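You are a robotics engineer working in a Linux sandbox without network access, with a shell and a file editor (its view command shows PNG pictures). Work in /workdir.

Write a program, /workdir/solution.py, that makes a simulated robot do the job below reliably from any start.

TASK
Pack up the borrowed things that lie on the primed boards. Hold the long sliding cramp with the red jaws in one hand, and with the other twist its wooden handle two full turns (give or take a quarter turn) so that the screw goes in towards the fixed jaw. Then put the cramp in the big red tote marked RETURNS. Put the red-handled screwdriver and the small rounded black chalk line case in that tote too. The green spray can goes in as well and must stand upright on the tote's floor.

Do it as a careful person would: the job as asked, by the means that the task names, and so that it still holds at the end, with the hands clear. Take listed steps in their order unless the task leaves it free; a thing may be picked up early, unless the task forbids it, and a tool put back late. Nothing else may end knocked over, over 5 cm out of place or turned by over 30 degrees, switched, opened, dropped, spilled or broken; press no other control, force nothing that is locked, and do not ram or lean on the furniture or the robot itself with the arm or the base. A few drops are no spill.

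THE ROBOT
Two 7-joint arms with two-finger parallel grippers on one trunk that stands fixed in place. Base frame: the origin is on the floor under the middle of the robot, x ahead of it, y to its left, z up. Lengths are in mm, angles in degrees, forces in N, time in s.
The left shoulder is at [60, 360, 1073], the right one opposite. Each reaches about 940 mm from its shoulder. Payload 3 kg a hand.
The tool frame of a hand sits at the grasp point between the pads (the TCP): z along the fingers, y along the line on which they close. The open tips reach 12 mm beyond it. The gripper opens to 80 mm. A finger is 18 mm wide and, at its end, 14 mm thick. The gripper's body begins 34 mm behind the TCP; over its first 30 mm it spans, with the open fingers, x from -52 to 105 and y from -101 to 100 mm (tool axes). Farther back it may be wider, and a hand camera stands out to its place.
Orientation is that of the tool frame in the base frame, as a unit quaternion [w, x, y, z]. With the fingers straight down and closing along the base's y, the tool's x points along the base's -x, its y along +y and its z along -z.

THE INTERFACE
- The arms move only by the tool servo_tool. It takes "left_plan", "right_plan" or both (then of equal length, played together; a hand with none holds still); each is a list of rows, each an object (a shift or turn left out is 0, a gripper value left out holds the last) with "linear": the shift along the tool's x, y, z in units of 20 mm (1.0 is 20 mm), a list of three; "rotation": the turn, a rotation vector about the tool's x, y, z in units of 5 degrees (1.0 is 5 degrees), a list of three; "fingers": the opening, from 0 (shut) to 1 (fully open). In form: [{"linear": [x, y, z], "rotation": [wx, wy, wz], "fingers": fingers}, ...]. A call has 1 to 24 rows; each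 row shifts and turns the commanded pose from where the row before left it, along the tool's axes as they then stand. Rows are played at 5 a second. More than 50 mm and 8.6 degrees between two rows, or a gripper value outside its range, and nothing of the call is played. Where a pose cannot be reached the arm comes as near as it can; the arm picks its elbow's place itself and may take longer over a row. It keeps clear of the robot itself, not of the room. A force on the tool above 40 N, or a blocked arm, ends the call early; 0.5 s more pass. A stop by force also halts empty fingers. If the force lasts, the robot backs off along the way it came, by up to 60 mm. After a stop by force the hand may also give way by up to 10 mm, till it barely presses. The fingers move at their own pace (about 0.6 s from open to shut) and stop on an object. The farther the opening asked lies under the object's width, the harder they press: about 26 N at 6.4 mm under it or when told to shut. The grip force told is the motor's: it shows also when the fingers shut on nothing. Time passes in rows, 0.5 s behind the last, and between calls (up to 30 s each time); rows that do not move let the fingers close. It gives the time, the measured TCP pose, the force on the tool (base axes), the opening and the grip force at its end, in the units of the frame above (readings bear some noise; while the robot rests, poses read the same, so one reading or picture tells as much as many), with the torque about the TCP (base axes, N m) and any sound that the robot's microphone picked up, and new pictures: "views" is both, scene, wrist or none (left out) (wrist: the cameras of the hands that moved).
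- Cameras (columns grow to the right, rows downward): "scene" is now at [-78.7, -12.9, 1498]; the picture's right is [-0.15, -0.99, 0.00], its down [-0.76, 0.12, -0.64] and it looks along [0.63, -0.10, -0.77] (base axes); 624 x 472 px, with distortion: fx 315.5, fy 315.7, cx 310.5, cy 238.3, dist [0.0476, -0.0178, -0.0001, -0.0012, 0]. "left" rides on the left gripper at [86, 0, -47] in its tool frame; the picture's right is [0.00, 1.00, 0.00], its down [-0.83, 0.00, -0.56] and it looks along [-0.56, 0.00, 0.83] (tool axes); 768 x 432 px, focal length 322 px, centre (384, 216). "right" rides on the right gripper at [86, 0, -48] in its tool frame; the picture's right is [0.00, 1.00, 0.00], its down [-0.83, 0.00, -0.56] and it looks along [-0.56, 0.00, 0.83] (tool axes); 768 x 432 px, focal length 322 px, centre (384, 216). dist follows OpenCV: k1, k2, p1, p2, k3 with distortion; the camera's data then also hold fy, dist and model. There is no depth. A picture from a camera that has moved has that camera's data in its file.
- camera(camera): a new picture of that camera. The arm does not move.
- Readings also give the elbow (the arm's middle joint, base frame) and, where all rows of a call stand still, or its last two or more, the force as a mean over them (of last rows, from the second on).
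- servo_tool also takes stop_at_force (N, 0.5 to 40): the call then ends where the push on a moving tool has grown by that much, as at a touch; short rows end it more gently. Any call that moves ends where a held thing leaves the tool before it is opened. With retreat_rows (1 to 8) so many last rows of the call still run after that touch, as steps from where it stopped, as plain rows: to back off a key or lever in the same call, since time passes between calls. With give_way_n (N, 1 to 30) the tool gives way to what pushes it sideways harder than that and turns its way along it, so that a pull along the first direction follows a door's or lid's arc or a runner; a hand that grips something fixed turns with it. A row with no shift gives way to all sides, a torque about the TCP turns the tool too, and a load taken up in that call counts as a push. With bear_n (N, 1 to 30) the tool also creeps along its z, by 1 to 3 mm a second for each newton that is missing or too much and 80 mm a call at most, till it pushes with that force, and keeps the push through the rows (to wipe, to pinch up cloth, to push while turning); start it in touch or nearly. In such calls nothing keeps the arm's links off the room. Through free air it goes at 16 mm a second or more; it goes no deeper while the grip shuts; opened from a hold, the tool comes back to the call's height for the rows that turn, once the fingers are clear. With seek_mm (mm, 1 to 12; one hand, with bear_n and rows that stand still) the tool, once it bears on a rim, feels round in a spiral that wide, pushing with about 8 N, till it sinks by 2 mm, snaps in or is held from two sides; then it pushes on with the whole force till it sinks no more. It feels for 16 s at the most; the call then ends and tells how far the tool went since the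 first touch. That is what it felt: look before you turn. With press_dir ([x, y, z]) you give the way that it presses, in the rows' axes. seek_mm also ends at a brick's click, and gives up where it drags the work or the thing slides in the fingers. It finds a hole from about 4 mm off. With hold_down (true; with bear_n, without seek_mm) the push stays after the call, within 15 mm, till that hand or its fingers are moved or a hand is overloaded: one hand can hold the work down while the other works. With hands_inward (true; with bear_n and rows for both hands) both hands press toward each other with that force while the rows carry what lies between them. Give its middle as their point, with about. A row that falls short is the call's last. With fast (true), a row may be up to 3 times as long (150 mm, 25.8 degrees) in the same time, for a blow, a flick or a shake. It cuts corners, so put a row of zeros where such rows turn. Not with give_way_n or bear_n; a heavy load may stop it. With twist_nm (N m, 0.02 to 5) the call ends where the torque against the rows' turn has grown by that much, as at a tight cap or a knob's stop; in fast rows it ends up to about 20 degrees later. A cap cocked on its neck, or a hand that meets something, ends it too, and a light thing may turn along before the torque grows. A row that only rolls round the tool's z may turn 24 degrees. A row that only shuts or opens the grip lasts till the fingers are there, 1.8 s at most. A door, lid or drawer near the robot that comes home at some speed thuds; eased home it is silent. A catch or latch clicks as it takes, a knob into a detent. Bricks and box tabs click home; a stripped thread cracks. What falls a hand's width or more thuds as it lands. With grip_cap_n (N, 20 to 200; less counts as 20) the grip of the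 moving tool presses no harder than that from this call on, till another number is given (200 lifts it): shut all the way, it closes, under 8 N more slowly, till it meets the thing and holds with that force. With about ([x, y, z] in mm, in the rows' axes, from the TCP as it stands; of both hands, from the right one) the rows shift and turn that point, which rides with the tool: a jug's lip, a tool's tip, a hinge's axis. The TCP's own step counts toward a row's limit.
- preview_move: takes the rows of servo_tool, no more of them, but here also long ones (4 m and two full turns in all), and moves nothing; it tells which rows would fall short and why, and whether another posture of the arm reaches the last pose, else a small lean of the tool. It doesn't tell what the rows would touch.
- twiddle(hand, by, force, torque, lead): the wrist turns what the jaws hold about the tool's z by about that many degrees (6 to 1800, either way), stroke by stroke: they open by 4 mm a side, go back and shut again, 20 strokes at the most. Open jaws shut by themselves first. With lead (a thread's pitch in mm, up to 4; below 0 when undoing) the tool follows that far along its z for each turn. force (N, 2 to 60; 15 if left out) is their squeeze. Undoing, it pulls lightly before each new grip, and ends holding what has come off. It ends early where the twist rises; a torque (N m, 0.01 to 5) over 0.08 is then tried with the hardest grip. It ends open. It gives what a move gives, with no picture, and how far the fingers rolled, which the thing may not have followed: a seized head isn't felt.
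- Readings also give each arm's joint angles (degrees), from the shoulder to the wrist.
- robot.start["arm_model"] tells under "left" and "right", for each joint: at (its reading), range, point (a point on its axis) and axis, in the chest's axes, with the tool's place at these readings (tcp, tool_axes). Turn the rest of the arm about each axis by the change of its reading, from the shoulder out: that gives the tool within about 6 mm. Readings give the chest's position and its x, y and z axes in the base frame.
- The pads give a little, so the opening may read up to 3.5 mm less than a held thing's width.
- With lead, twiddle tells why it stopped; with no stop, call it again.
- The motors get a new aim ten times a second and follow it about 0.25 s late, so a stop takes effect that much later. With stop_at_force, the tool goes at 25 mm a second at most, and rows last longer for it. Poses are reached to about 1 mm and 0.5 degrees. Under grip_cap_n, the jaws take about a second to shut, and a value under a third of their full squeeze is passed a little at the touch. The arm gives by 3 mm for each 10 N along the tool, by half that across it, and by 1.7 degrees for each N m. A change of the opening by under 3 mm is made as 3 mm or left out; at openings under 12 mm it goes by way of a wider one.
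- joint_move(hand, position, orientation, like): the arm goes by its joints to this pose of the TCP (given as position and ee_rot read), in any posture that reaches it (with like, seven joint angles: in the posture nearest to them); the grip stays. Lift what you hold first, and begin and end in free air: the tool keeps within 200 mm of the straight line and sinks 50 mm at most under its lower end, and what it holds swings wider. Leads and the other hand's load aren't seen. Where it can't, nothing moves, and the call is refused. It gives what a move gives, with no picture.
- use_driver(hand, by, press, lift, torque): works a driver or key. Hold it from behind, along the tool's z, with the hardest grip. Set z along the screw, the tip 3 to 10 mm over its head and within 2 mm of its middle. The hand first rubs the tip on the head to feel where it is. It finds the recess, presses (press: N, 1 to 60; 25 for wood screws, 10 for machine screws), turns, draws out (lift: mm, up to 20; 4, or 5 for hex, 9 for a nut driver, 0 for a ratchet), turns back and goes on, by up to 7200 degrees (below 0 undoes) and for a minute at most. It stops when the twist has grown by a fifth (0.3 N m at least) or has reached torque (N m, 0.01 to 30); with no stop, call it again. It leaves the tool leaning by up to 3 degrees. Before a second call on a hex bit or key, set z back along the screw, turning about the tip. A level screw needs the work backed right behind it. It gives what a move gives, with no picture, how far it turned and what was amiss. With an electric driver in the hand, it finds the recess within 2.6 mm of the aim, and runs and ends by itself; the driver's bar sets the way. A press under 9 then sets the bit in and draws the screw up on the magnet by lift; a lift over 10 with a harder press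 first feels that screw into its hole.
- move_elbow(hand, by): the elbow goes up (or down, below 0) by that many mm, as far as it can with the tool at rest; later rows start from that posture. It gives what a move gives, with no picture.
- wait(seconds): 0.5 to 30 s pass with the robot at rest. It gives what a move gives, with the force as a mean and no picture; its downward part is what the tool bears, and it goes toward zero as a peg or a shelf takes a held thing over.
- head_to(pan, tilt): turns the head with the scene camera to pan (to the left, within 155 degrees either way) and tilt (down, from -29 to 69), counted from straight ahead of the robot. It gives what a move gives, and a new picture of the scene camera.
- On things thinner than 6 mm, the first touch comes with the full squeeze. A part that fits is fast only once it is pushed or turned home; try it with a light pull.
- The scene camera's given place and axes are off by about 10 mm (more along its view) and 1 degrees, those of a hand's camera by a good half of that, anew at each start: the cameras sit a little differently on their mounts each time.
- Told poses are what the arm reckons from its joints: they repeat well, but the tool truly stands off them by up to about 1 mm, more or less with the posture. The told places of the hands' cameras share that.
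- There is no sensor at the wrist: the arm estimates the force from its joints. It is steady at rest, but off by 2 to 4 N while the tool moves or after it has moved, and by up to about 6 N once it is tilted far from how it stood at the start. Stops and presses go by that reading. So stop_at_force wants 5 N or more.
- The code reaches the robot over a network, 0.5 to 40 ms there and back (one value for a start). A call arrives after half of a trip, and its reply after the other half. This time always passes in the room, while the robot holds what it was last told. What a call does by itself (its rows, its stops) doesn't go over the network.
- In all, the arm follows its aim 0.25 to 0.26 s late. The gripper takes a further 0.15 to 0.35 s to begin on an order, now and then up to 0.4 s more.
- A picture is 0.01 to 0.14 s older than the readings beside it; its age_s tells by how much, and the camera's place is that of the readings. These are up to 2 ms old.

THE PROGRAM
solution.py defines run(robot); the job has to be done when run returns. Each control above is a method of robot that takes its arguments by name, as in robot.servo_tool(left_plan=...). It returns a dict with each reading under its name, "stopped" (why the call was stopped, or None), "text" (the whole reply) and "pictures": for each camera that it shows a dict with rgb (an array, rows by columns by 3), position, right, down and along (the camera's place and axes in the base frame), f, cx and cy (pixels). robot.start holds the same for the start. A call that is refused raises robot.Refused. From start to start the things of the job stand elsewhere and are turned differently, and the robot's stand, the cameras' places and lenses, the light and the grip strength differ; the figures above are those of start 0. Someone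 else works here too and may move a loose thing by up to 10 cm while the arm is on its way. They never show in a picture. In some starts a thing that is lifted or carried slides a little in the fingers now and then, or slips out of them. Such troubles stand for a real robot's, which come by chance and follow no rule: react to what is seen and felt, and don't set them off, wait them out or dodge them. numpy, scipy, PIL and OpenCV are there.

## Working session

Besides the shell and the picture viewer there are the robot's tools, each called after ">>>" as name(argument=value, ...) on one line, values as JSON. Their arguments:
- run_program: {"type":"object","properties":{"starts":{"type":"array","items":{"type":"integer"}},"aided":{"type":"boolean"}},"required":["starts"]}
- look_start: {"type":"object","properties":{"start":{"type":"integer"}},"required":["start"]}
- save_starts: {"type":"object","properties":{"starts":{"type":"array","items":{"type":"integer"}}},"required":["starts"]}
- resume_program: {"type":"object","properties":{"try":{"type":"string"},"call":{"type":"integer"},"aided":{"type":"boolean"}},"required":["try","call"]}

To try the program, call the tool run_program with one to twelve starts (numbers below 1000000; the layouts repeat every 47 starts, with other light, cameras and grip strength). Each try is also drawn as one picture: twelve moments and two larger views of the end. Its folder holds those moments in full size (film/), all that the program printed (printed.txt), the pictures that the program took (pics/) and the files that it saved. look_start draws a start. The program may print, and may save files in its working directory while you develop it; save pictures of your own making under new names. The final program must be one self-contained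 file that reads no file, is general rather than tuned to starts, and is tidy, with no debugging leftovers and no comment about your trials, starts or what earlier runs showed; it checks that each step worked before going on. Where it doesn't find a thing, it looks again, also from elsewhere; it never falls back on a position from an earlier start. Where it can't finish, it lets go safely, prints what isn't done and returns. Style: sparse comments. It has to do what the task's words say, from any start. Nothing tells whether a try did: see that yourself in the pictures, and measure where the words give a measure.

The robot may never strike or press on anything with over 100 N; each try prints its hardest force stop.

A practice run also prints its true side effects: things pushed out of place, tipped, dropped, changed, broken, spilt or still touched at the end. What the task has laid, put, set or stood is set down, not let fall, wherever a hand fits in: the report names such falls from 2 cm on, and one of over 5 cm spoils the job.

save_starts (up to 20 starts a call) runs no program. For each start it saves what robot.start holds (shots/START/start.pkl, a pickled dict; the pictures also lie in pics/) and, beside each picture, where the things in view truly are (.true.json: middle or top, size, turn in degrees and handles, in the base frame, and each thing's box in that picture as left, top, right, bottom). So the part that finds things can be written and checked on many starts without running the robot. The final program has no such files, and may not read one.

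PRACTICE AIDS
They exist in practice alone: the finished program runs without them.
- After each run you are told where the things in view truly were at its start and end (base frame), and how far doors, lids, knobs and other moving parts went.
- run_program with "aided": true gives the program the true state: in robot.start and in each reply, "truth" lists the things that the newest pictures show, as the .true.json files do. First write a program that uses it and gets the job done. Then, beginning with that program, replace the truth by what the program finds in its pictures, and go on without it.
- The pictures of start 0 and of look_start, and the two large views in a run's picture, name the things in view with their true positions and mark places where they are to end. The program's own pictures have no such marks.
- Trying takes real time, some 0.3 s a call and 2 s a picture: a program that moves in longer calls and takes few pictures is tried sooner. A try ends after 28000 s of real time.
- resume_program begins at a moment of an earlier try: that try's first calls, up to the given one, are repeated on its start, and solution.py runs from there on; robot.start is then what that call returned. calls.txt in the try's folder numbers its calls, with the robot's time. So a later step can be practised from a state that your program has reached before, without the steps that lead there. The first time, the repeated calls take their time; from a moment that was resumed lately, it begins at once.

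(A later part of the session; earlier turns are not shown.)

```bash
cd /workdir; wc -l src/*; cat mk.sh; cat src/a_geometry.py src/b_things.py
```

```text
   99 src/a_geometry.py
  187 src/b_things.py
  305 src/c_vision.py
  174 src/d_arm.py
  232 src/e_plan.py
  511 src/f_job.py
 1508 total
#!/bin/sh
cd /workdir; cat src/[a-f]_*.py "$@" > solution.py; python -m py_compile solution.py && wc -l solution.py
"""Screw the cramp's handle in by two turns, then pack the borrowed things in the RETURNS tote.

Poses are 4x4 matrices in the base frame (mm, degrees); most helpers also take stacks of them.
"""
from collections import namedtuple
from contextlib import suppress
from functools import partial

import cv2
import numpy as np
from numpy.linalg import inv, norm
from scipy.spatial.transform import Rotation

X, Y, Z = np.eye(3)
DOWN = np.diag([-1.0, 1.0, -1.0, 1.0])
BOARD = 812.0
HANDS = ('right', 'left')
OTHER = {'left': 'right', 'right': 'left'}
rng = np.random.default_rng(0)


class Setback(Exception):
    """A step did not work out and has to be tried afresh."""


class Blocked(Setback):
    """No hand gets at a thing where it lies."""


# ---------------------------------------------------------------- geometry

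def frame(axes, origin):
    pose = np.eye(4)
    pose[:3, :3], pose[:3, 3] = np.transpose(axes), origin
    return pose


def shift(x=0.0, y=0.0, z=0.0):
    offset = np.stack(np.broadcast_arrays(x, y, z), -1)
    pose = np.tile(np.eye(4), offset.shape[:-1] + (1, 1))
    pose[..., :3, 3] = offset
    return pose


def spin(vector):
    vector = np.asarray(vector, float)
    pose = np.tile(np.eye(4), vector.shape[:-1] + (1, 1))
    turned = Rotation.from_rotvec(vector.reshape(-1, 3), degrees=True).as_matrix()
    pose[..., :3, :3] = turned.reshape(vector.shape + (3,))
    return pose


def turn(axis, degrees):
    return spin(np.asarray(degrees, float)[..., None] * axis)


def rotation_of(pose):
    """Rotation vector in degrees."""
    r = pose[..., :3, :3]
    skew = (r - r.swapaxes(-1, -2))[..., [2, 0, 1], [1, 2, 0]] / 2
    sine = norm(skew, axis=-1, keepdims=True) + 1e-12
    cosine = (np.trace(r, axis1=-2, axis2=-1)[..., None] - 1) / 2
    return skew / sine * np.degrees(np.arctan2(sine, cosine))


def heading(pose):
    return np.degrees(np.arctan2(pose[1, 0], pose[0, 0]))


def carried(pose, points):
    return points @ pose[..., :3, :3].swapaxes(-1, -2) + pose[..., None, :3, 3]


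def carried_balls(pose, balls):
    centres = carried(pose, balls[:, :3])
    radii = np.broadcast_to(balls[:, 3:], centres.shape[:-1] + (1,))
    return np.concatenate([centres, radii], -1)


def grid(*axes):
    return [values.ravel() for values in np.meshgrid(*axes, indexing='ij')]


def box_gap(balls, boxes):
    """Least distance from a set of balls (x, y, z, radius) to boxes (pose, half sizes)."""
    least = np.full(balls.shape[:-1], 999.0)
    centres = balls[..., :3].reshape(-1, 3).T
    for pose, half in boxes:
        over = np.abs(pose[:3, :3].T @ (centres - pose[:3, 3:])) - np.reshape(half, (3, 1))
        distance = np.sqrt((over.clip(0) ** 2).sum(0)) + over.max(0).clip(max=0)
        least = np.minimum(least, distance.reshape(least.shape))
    return (least - balls[..., 3]).min(-1)


def ball_gap(a, b):
    square = ((a[..., :, None, :3] ** 2).sum(-1) + (b[..., None, :, :3] ** 2).sum(-1)
              - 2 * a[..., :3] @ b[..., :3].swapaxes(-1, -2))
    return (np.sqrt(square.clip(0)) - a[..., :, None, 3] - b[..., None, :, 3]).min((-1, -2))


# ---------------------------------------------------------------- the things

class Part:
    """A convex piece of one colour; core and ring hold a few points inside and around it."""

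    def __init__(self, colour, points):
        self.colour, self.points = colour, points
        low, high = points.min(0), points.max(0)
        half = (high - low) / 2
        inset = np.minimum(half, np.where(half < 0.7 * half.max(), 20, 12))
        self.core = (low + high) / 2 + np.unique(np.stack(grid(*[(-1, 0, 1)] * 3), 1) * (half - inset), axis=0)
        around = np.delete(np.stack(grid((-1, 0, 1), (-1, 0, 1), [0]), 1), 4, 0)
        self.ring = (low + high) / 2 + around * (half + 12 + half[2] / 2) if half.min() < 50 else np.empty((0, 3))


def block(colour, xs, ys, zs):
    sides = [np.linspace(low, high, 2 + int((high - low) / 90)) for low, high in (xs, ys, zs)]
    return Part(colour, np.stack(grid(*sides), 1))


def lathe(colour, profile, axis=0, centre=(0, 0, 0)):
    angle = np.radians(np.arange(0, 360, 15))
    rings = [np.c_[np.full(len(angle), at), r * np.cos(angle), r * np.sin(angle)] for at, r in profile]
    return Part(colour, np.roll(np.vstack(rings), axis, 1) + centre)


def pebble(colour, half, radius):
    up, around = np.radians(grid(np.arange(11.25, 90, 22.5), np.arange(11.25, 90, 22.5)))
    corner = np.subtract(half, radius) + radius * np.c_[
        np.cos(up) * np.cos(around), np.cos(up) * np.sin(around), np.sin(up)]
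    signs = np.stack(grid((-1, 1), (-1, 1), (-1, 1)), 1)
    return Part(colour, (signs[:, None] * corner).reshape(-1, 3))


class Thing:
    """A rigid thing made of convex parts, its origin in its middle."""
    stances = [(np.eye(4), range(0, 360, 10))]  # how it may lie, and the headings to try
    spread = (7, 7, 2, 1, 1, 7)  # of a first guess: shifts, then turns
    tumbled = (8, 8, 8, 6, 6, 8)  # of a guess after it may have fallen
    seating = (5, 5, 0.5, 0.3, 0.3, 4)  # of a pose that lies flat on the boards

    def __init__(self, name, parts):
        self.name, self.parts = name, parts
        self.marked = [part for part in parts if part.colour]
        self.coloured = [part for part in self.marked if part.colour != 'steel']
        self.points = np.vstack([part.points for part in parts])
        self.height = -self.points[:, 2].min()
        self.pose = None
        self.shapes, balls = [], []
        for part in parts:
            low, high = part.points.min(0), part.points.max(0)
            middle, half = (low + high) / 2, (high - low) / 2
            self.shapes.append((shift(*middle), half))
            radius = np.sort(half)[1]
            reach = np.eye(3)[half.argmax()] * (half.max() - radius)
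            count = 1 + int(np.ceil(2 * norm(reach) / max(radius, 10)))
            balls += [[*(middle + k * reach), radius] for k in np.linspace(-1, 1, count)]
        self.balls = np.array(balls)

    def boxes(self):
        return [(self.pose @ place, half) for place, half in self.shapes]

    def bottom(self):
        return carried(self.pose, self.points)[:, 2].min()

    def footprint(self):
        return carried_balls(self.pose, self.balls) * (1, 1, 0, 1)

    def seated(self):
        """The pose, laid flat on the boards."""
        return shift(*self.pose[:2, 3], BOARD + self.height) @ turn(Z, heading(self.pose))

    def distance(self, pose):
        """How far its coloured parts are from where they are at that pose."""
        points = np.vstack([part.core for part in self.coloured])
        return norm(carried(self.pose, points)[:, None] - carried(pose, points), axis=2).min(1).max()


class Cramp(Thing):
    """x runs from the fixed jaw to the handle, y from the screw to the bar."""
    stances = [(np.eye(4), range(0, 360, 3))]
    spread = (7, 7, 2, 1, 2, 3)
    tumbled = (8, 8, 7, 6, 3, 3)
    seating = (5, 5, 1.5, 1, 2, 2)
    HOLD = (-36, 30, -4)
    ENDS = ((-174, (160, 0, -10.5)), (188, (-210, 0, -11)))  # where to lift, and what then stays down
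    HANDLE = (148, -28, 0)
    PITCH = 2.0

    def __init__(self):
        axis = (0, -28, 0)
        self.handle = lathe('wood', [(91, 7), (140, 10.4), (163, 10.2), (170.5, 5.3)], centre=axis)
        super().__init__('cramp', [
            self.handle,
            block('red', (-210, -189.5), (-42, 42), (-10.3, 10.3)),
            block('red', (49.5, 71.5), (-42, 42), (-10.3, 10.3)),
            block('steel', (-190, 204), (21, 39), (-4, 4)),
            block(None, (204, 210.5), (18, 42), (-6, 6)),
            lathe(None, [(20, 8.5), (31, 8.5), (90, 5)], centre=axis)])

    def sites(self):
        """Where fingers may close: point, direction of closing, width, tilts, cost."""
        return [(self.HOLD, Y, 18, (0, 10, 20, 28), 0)]

    def screw_in(self, degrees):
        self.handle.points[:, 0] -= self.PITCH * degrees / 360

    def tipped(self, pivot, height):
        """The pose, tipped about the pivot until the point of balance is that high."""
        rise = max(height - carried(self.pose, np.array([self.HOLD]))[0, 2], 0)
        angle = np.degrees(rise / (pivot[0] - self.HOLD[0]))
        return self.pose @ shift(*pivot) @ turn(Y, angle) @ inv(shift(*pivot))


class Screwdriver(Thing):
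    """x runs from the handle to the tip."""

    def __init__(self):
        super().__init__('screwdriver', [
            lathe('scarlet', [(-117, 6.6), (-107, 12.7), (-70, 12.6), (-18, 8.2)]),
            lathe('steel', [(-18, 2.5), (117, 2.5)])])

    def sites(self):
        return [((at, 0, 0), Y, 25, (0, 15, 30, 45), cost) for at, cost in ((-55, 0), (-68, 0.4))]


class ChalkLine(Thing):
    stances = [(np.eye(4), range(0, 180, 20))]
    spread = (7, 7, 2, 1, 1, 15)
    tumbled = (8, 8, 8, 4, 4, 15)

    def __init__(self):
        super().__init__('chalk line', [pebble('black', (34.5, 19.3, 22.5), 14.6)])

    def sites(self):
        tilts = (0, 15, 30, 40, 50, 58)
        askew = [((0, 0, -6), turn(Z, by)[:3, 1], 40, tilts, abs(by) / 20) for by in (0, -15, 15)]
        return askew + [((0, 0, -6), X, 70, tilts, 1.2)]


class Can(Thing):
    stances = [(np.eye(4), [0]), (turn(Y, 90), range(0, 360, 15))]

    def __init__(self):
        super().__init__('spray can', [
            lathe('green', [(8.5, 27.8), (89.7, 26.5)], axis=2),
            lathe(None, [(-90, 28), (8.5, 28)], axis=2)])

    def sites(self):
        return [((0, 0, 90 - depth), turn(Z, by)[:3, 1], 56, tilts, 0) for by in range(0, 180, 15)
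                for depth, tilts in ((29, (0,)), (22, (20,)), (19, (35,)), (17, (50, 65, 80)))]

    def upright(self):
        return self.pose[2, 2] > 0.9

    def standing_up(self):
        """Poses that tip it up onto its foot, within the place where it lies."""
        level = np.cross(self.pose[:3, 2], Z)
        level /= norm(level)
        angles = np.linspace(0, np.degrees(np.arccos(self.pose[2, 2])), 7)
        poses = shift(*self.pose[:3, 3]) @ turn(level, angles) @ inv(shift(*self.pose[:3, 3])) @ self.pose
        return shift(z=self.bottom() - carried(poses, self.points)[..., 2].min(1)) @ poses


class Tote(Thing):
    stances = [(np.eye(4), range(0, 180, 15))]
    spread = tumbled = (14, 14, 1, 0.1, 0.1, 4)
    seating = (5, 5, 0.5, 0.1, 0.1, 1.5)
    INNER = np.array([176.0, 156.0])
    FLOOR, RIM = -96.0, 100.0

    def __init__(self):
        foot, rim = pebble(None, (179, 158.5, 9), 9).points, pebble(None, (182, 162, 9), 9).points
        corners = np.vstack([foot * (1, 1, 0) - 100 * Z, rim * (1, 1, 0) + 99 * Z])
        walls = block(None, (-176, 176), (-156, 156), (-99, 99)).points
        super().__init__('tote', [Part('brick', np.vstack([np.unique(corners, axis=0), walls]))])
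        self.shapes = ([(shift(x=side * 179), (3, 162, 100)) for side in (-1, 1)]
                       + [(shift(y=side * 159), (182, 3, 100)) for side in (-1, 1)])

    def holds(self, thing):
        points = carried(inv(self.pose) @ thing.pose, thing.points)
        return (np.abs(points[:, :2]) < self.INNER + 12).all() and points[:, 2].max() < self.RIM


PADS = [Part('black', np.array([[x, side * y, z] for x in (-6.5, 7.7) for y, z in (
    (39.3, -6.5), (48 + x / 10, -6.5), (39.3, 10.5), (50, 10.5))])) for side in (-1, 1)]
```

```bash
cd /workdir; cat src/c_vision.py
```

```text
# ---------------------------------------------------------------- seeing

Edges = namedtuple('Edges', 'slopes misses found noise reach share')
Fit = namedtuple('Fit', 'poses covariance seen match')  # how many whole outlines showed, and what share matched
DRIFT = (2, 2, 0.4, 0.2, 0.2, 1.5)


def sample(image, pixels):
    return np.concatenate([cv2.remap(image, chunk, None, cv2.INTER_LINEAR, borderMode=cv2.BORDER_REPLICATE)
                           for chunk in np.array_split(pixels.astype(np.float32), 1 + len(pixels) // 30000)])


def hidden(eye, points, boxes, balls):
    """Which of the points lie behind a box or a ball."""
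    rays, centres = points - eye, balls[:, :3] - eye
    along = rays @ centres.T
    square = (rays ** 2).sum(1)[:, None]
    nearest = (along / square).clip(0, 1)
    covered = ((centres ** 2).sum(1) - 2 * nearest * along + nearest ** 2 * square < balls[:, 3] ** 2).any(1)
    for pose, half in boxes:
        origin, directions = (eye - pose[:3, 3]) @ pose[:3, :3], rays @ pose[:3, :3] + 1e-9
        low, high = (-origin - half) / directions, (half - origin) / directions
        covered |= np.minimum(low, high).max(1).clip(0) < np.maximum(low, high).min(1).clip(max=1)
    return covered


class Camera:
    """pose is how far the camera sits from where it is told to be; white is the boards' colour in it."""

    def __init__(self, name):
        self.name, self.pose, self.white = name, np.eye(4), None


class View:
    """A picture as maps that are about 1 on a part of each colour and 0 on the boards."""

    def __init__(self, camera, picture, robot_balls, fingers=None):
        self.camera, self.robot_balls, self.fingers = camera, robot_balls, fingers
        self.told = frame([picture['right'], picture['down'], picture['along']], picture['position'])
        self.focal, self.centre = picture['f'], np.array([picture['cx'], picture['cy']])
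        rgb = np.asarray(picture['rgb'], np.float32)
        if picture.get('dist') is not None:
            lens, ideal = (np.array([[self.focal, 0, picture['cx']], [0, fy, picture['cy']], [0, 0, 1]])
                           for fy in (picture['fy'], self.focal))
            rgb = cv2.undistort(rgb, lens, np.array(picture['dist']), None, ideal)
        self.rgb = cv2.GaussianBlur(rgb, (0, 0), 0.6) + 6
        self.size = np.array(rgb.shape[1::-1])
        if camera.white is None:
            x, y = grid(np.arange(400, 1000, 15), np.arange(-300, 700, 15))
            pixels, inside = self.project(np.c_[x, y, np.full(len(x), BOARD)])
            colours = sample(self.rgb, pixels[None, inside])[0]
            camera.white = np.median(colours[colours[:, 1] > 0.75 * np.percentile(colours[:, 1], 85)], 0)
        r, g, b = np.log(self.rgb / camera.white).transpose(2, 0, 1)
        yellow = g - b
        red = r - g - 0.65 * yellow  # the same in daylight and lamplight
        plain = (2 - np.abs(red) / 0.2).clip(0, 1)
        self.shades = {'brick': red / 0.4, 'red': red / 0.6, 'scarlet': red / 0.95, 'green': -red / 0.65,
                       'wood': plain * yellow / 0.42, 'black': plain * -g / 1.3}

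    def eye(self):
        return self.told @ self.camera.pose

    def project(self, points, eye=None):
        """Pixels, and which of them are in the picture."""
        local = carried(inv(self.eye() if eye is None else eye), points)
        pixels = self.focal * local[..., :2] / local[..., 2:].clip(1) + self.centre
        return pixels, (local[..., 2] > 25) & ((pixels > 3) & (pixels < self.size - 4)).all(-1)

    def contrast(self, part, poses, boxes):
        """For each pose, how much more of its colour is on the part than around it."""
        points, count = carried(poses, np.vstack([part.core, part.ring])), len(part.core)
        pixels, shown = self.project(points)
        shade = sample(self.shades[part.colour], pixels).clip(0, 1.2 if len(part.ring) else 0.8)
        around = (shade * shown)[:, count:].sum(1) / shown[:, count:].sum(1).clip(1)
        contrast = ((shade - around[:, None] - 0.2) * shown)[:, :count].mean(1)
        return contrast * ~hidden(self.eye()[:3, 3], points[:, count // 2], boxes, self.robot_balls)

    def blobs(self, part, height):
        """Places at that height where a patch of the part's colour and about its size is seen."""
        eye, places = self.eye(), []
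        area = np.sort(np.ptp(part.points, axis=0))[1:].prod()
        for level in (0.45, 0.8):
            mask = cv2.morphologyEx((self.shades[part.colour] > level).view(np.uint8), cv2.MORPH_OPEN, np.ones((2, 2)))
            _, _, stats, middles = cv2.connectedComponentsWithStats(mask, connectivity=4)
            rays = np.c_[(middles[1:] - self.centre) / self.focal, np.ones(len(middles) - 1)] @ eye[:3, :3].T
            depth = (height - eye[2, 3]) / rays[:, 2].clip(max=-1e-3)
            share = stats[1:, cv2.CC_STAT_AREA] * (depth / self.focal) ** 2 / area
            places.append((eye[:3, 3] + depth[:, None] * rays)[(depth > 0) & (share > 0.15) & (share < 3.5)])
        return np.vstack(places)

    def outline(self, part, pose, eye):
        """Points round the part's silhouette, with their outward directions in the picture."""
        corners = part.points[carried(inv(eye) @ pose, part.points)[:, 2] > 25]
        if len(corners) < 4:
            return np.empty((0, 3)), np.empty((0, 2))
        pixels = self.project(carried(pose, corners), eye)[0]
        hull = cv2.convexHull(pixels.astype(np.float32), returnPoints=False).ravel()
        after = np.roll(hull, -1)
        sides = pixels[after] - pixels[hull]
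        lengths = norm(sides, axis=1) + 1e-6
        ends = np.cumsum(lengths)
        count = int(np.clip(ends[-1] / 3, 12, 90))
        at = (np.arange(count) + 0.5) * ends[-1] / count
        i = np.searchsorted(ends, at)
        back = ((ends[i] - at) / lengths[i])[:, None]
        return back * corners[hull[i]] + (1 - back) * corners[after[i]], sides[i, ::-1] * (1, -1) / lengths[i, None]

    def steps(self, colour, pixels, normals, reach):
        """How far out from each pixel the colour ends, and whether it does."""
        offsets = np.arange(-int(2 * reach) - 4, int(2 * reach) + 5) / 2
        lines = pixels[:, None] + offsets[:, None] * normals[:, None]
        rgb = sample(self.rgb, lines)
        change = norm(rgb[:, 2:] - rgb[:, :-2], axis=2)
        if colour == 'steel':
            gate = 4 * change[:, 3:-3] / rgb[:, 4:-4].sum(2) ** 0.5 / 20
        else:
            shade = sample(self.shades[colour], lines)
            beyond = shade if colour == 'black' else np.maximum.accumulate(shade[:, ::-1], 1)[:, ::-1]
            gate = (shade[:, :-8] - beyond[:, 8:]).clip(0, 0.8) * (4 * shade[:, :-8] - 1).clip(0, 1)
        top = (gate * np.sqrt(change[:, 3:-3]) * np.exp(-(offsets[4:-4] / reach) ** 2 / 2)).argmax(1)
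        rows, around = np.arange(len(top)), top[:, None] + np.arange(1, 6)
        weights = change[rows[:, None], around] ** 3 + 1e-6
        return (offsets[around + 1] * weights).sum(1) / weights.sum(1), gate[rows, top] > 0.25

    def edges(self, part, pose, eye, boxes, covariance, narrowing):
        """Matches the silhouette to the picture; slopes are by shifts and turns of the part and of the camera."""
        points, normals = self.outline(part, pose, eye)
        whole = len(points)
        pixels, keep = self.project(carried(pose, points), eye)
        if boxes is not None and keep.any():
            keep &= ~hidden(eye[:3, 3], carried(pose, points), boxes, self.robot_balls)
        if keep.sum() < 4:
            return None
        points, normals, pixels = points[keep], normals[keep], pixels[keep]
        relative = inv(eye) @ pose
        local = carried(relative, points)
        scale = self.focal / local[:, 2:]
        slope = scale * np.c_[normals, -(normals * local[:, :2]).sum(1) / local[:, 2]]
        own = slope @ relative[:3, :3]
        slopes = np.hstack([own, np.radians(np.cross(points, own)), -slope, -np.radians(np.cross(local, slope))])
        doubt = np.sqrt(((slopes @ covariance) * slopes).sum(1).mean())
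        reach = np.clip(2.5 * doubt * narrowing, max(2.0, 1.5 * np.median(scale)), 50)
        if part.colour == 'steel' and narrowing > 0.2:
            return None
        misses, found = self.steps(part.colour, pixels, normals, reach)
        noise = np.hypot(0.4, 0.4 * scale[:, 0]) * max(1, len(points) / 10) ** 0.5
        return Edges(slopes, misses, found, noise * (3 if part.colour == 'steel' else 1), reach, len(points) / whole)


class Eyes:
    """Keeps the poses of the things and the cameras' mounts, with a Kalman filter over them all."""

    def __init__(self, rig, things):
        self.rig, self.things = rig, things
        self.cameras = {name: Camera(name) for name in ('scene', *HANDS)}
        self.slots = {body: np.arange(6) + 6 * i for i, body in enumerate([*self.cameras.values(), *things])}
        spread = np.ones(6 * len(self.slots))
        spread[:18] = 7, 7, 13, 0.8, 0.8, 0.8, *(4, 4, 7.5, 0.45, 0.45, 0.45) * 2
        self.covariance = np.diag(spread ** 2)

    def view(self, name):
        rig = self.rig
        rig.call('camera', camera=name)
        balls = []
        for hand in HANDS:
            fingers = finger_balls(rig.width(hand))
            balls.append(carried_balls(rig.tool(hand), fingers * (1, 1, 1, 1.25)) if hand == name
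                         else rig.arms[hand].balls(rig.joints(hand), np.vstack([PALM, fingers])))
        fingers = rig.tool(name) if name in HANDS and rig.width(name) > 79 else None
        return View(self.cameras[name], rig.state['pictures'][name], np.vstack(balls), fingers)

    def boxes(self, but):
        return [box for thing in self.things if thing is not but and thing.pose is not None for box in thing.boxes()]

    def doubting(self, thing, spread, afresh=True):
        """The covariance with this spread for the thing, instead of or on top of what it had."""
        covariance, slot = self.covariance.copy(), self.slots[thing]
        if afresh:
            covariance[slot] = covariance[:, slot] = 0
        covariance[slot, slot] += np.square(spread)
        return covariance

    def fit(self, views, guesses, covariance, pads=()):
        """Moves the guessed poses and the cameras until the silhouettes match; nothing is kept yet."""
        starts = {body: guesses.get(body, body.pose) for body in self.slots}
        boxes = {thing: self.boxes(thing) for thing in guesses}
        prior, state = inv(covariance), np.zeros(len(covariance))

        def pose_of(body):
            change = state[self.slots[body]]
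            return starts[body] @ shift(*change[:3]) @ spin(change[3:])

        for narrowing in (1, 0.6, 0.35, 0.2, 0.1, 0):
            matches, poses = [], {thing: pose_of(thing) for thing in guesses}
            seen, found = dict.fromkeys(guesses, 0.0), dict.fromkeys(guesses, 0.0)
            for view in views:
                eye, mount = view.told @ pose_of(view.camera), self.slots[view.camera]
                for thing in guesses:
                    slots = np.r_[self.slots[thing], mount]
                    for part in thing.marked:
                        edges = view.edges(part, poses[thing], eye, boxes[thing], covariance[np.ix_(slots, slots)], narrowing)
                        if edges:
                            matches.append((slots, edges))
                            share = edges.share / len(thing.marked)
                            seen[thing] += share
                            found[thing] += share * (edges.found & (np.abs(edges.misses) < 0.8 * edges.reach)).mean()
                for part in pads if view.fingers is not None else ():
                    spread = np.pad(covariance[np.ix_(mount, mount)], (6, 0))
                    edges = view.edges(part, view.fingers, eye, None, spread, narrowing)
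                    if edges:
                        matches.append((mount, edges._replace(slopes=edges.slopes[:, 6:])))
            step = np.zeros_like(state)
            for strictness in (1, 2, 3):
                information, pull = prior.copy(), -prior @ state
                for slots, edges in matches:
                    left = edges.misses - edges.slopes @ step[slots]
                    weights = edges.found / edges.noise ** 2 / (1 + (strictness * left / edges.reach) ** 2) ** 2
                    information[np.ix_(slots, slots)] += edges.slopes.T * weights @ edges.slopes
                    pull[slots] += edges.slopes.T * weights @ edges.misses
                step = np.linalg.solve(information, pull)
            state += step
        poses = {body: pose_of(body) for body in starts if starts[body] is not None}
        return Fit(poses, inv(information), seen, {thing: found[thing] / max(seen[thing], 0.1) for thing in seen})

    def keep(self, fit):
        self.covariance = fit.covariance
        for body, pose in fit.poses.items():
            body.pose = pose

    def guesses(self, thing, views, tumbled=False):
        """The likeliest poses of the thing at rest, going by patches of its colours."""
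        boxes, poses = self.boxes(thing), []
        for stance, yaws in thing.stances if tumbled else thing.stances[:1]:
            height = -carried(stance, thing.points)[:, 2].min()
            for part in thing.coloured:
                middle = carried(stance, part.core).mean(0)
                places = np.vstack([view.blobs(part, BOARD + height + middle[2]) for view in views])
                places = places[(places[:, 0] > 120) & (places[:, 0] < 1200) & (np.abs(places[:, 1]) < 900)]
                places = places[np.unique(places // 8, axis=0, return_index=True)[1]]
                turns = turn(Z, yaws) @ shift(*-middle) @ stance
                poses += list((shift(*places.T)[:, None] @ turns).reshape(-1, 4, 4))
        wide = max(6, 0.1 * np.ptp(thing.points[:, 1]))
        for size in (0, 1.5, 0.7, 0.3):
            if not poses:
                break
            tries = np.array(poses)
            if size:
                x, y, yaw = rng.normal(size=(3, 60, 1)) * np.reshape((wide, wide, thing.spread[5]), (3, 1, 1)) * size
                tries = np.concatenate([tries, *(shift(x, y) @ tries @ spin(yaw[..., None] * tries[:, 2, :3]))])
            merit = np.zeros(len(tries))
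            for view in views:
                for part in thing.coloured:
                    merit += view.contrast(part, tries, boxes)
            merit[box_gap(carried_balls(tries, thing.balls), boxes) < -0.7 * thing.balls[:, 3].min()] = 0
            poses, least = [], max(0.1, 0.4 * merit.max())
            while len(poses) < (4 if size == 0.3 else 8) and merit.max() > least:
                pose = tries[merit.argmax()]
                poses.append(pose)
                merit[(norm(tries[:, :3, 3] - pose[:3, 3], axis=1) < 25) & (tries[:, :3, 0] @ pose[:3, 0] > 0.9)] = 0
        return poses

    def search(self, thing, views, poses, spread):
        """The best fit from these poses, if any is convincing."""
        covariance = self.doubting(thing, spread)
        fits = [self.fit(views, {thing: pose}, covariance) for pose in poses if pose is not None]
        return max((fit for fit in fits if fit.match[thing] > 0.62 and fit.seen[thing] > min(0.12 * len(views), 1)),
                   key=lambda fit: fit.seen[thing] * (fit.match[thing] - 0.5), default=None)

    def locate(self, things, views, tumbled):
        """Searches for each of the things, then fits them and the cameras all together."""
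        before, last = self.covariance, {thing: thing.pose for thing in things}
        for thing in things:
            thing.pose = None
        self.keep(self.fit(views, {}, before, PADS))
        for thing in things:
            fit = self.search(thing, views, [last[thing], *self.guesses(thing, views, tumbled)],
                              thing.tumbled if tumbled else thing.spread)
            if fit:
                self.keep(fit)
        self.covariance, guesses = before, {}
        for thing in things:
            if thing.pose is not None:
                flat = not tumbled or thing.distance(thing.seated()) < 6
                guesses[thing] = thing.seated() if flat else thing.pose
                self.covariance = self.doubting(thing, thing.seating if flat else thing.tumbled)
        self.keep(self.fit(views, guesses, self.covariance, PADS))

    def follow(self, thing, views, spread=DRIFT):
        """Corrects the pose by about that much at most; tells whether the thing was seen there."""
        fit = self.fit(views, {thing: thing.pose}, self.doubting(thing, spread, afresh=False))
        if fit.match[thing] < 0.35:
            return False
        self.keep(fit)
        return True

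    def has_moved(self, thing, views):
        here = self.fit(views, {thing: thing.pose}, self.doubting(thing, DRIFT, afresh=False))
        if here.seen[thing] < 0.3:
            return False
        if here.match[thing] > 0.7:
            return thing.distance(here.poses[thing]) > 12
        near = [pose for pose in self.guesses(thing, views) if norm(pose[:3, 3] - thing.pose[:3, 3]) < 140]
        there = self.search(thing, views, [thing.pose, *near], thing.spread)
        return bool(there) and there.match[thing] > here.match[thing] + 0.15 and thing.distance(there.poses[thing]) > 12
```

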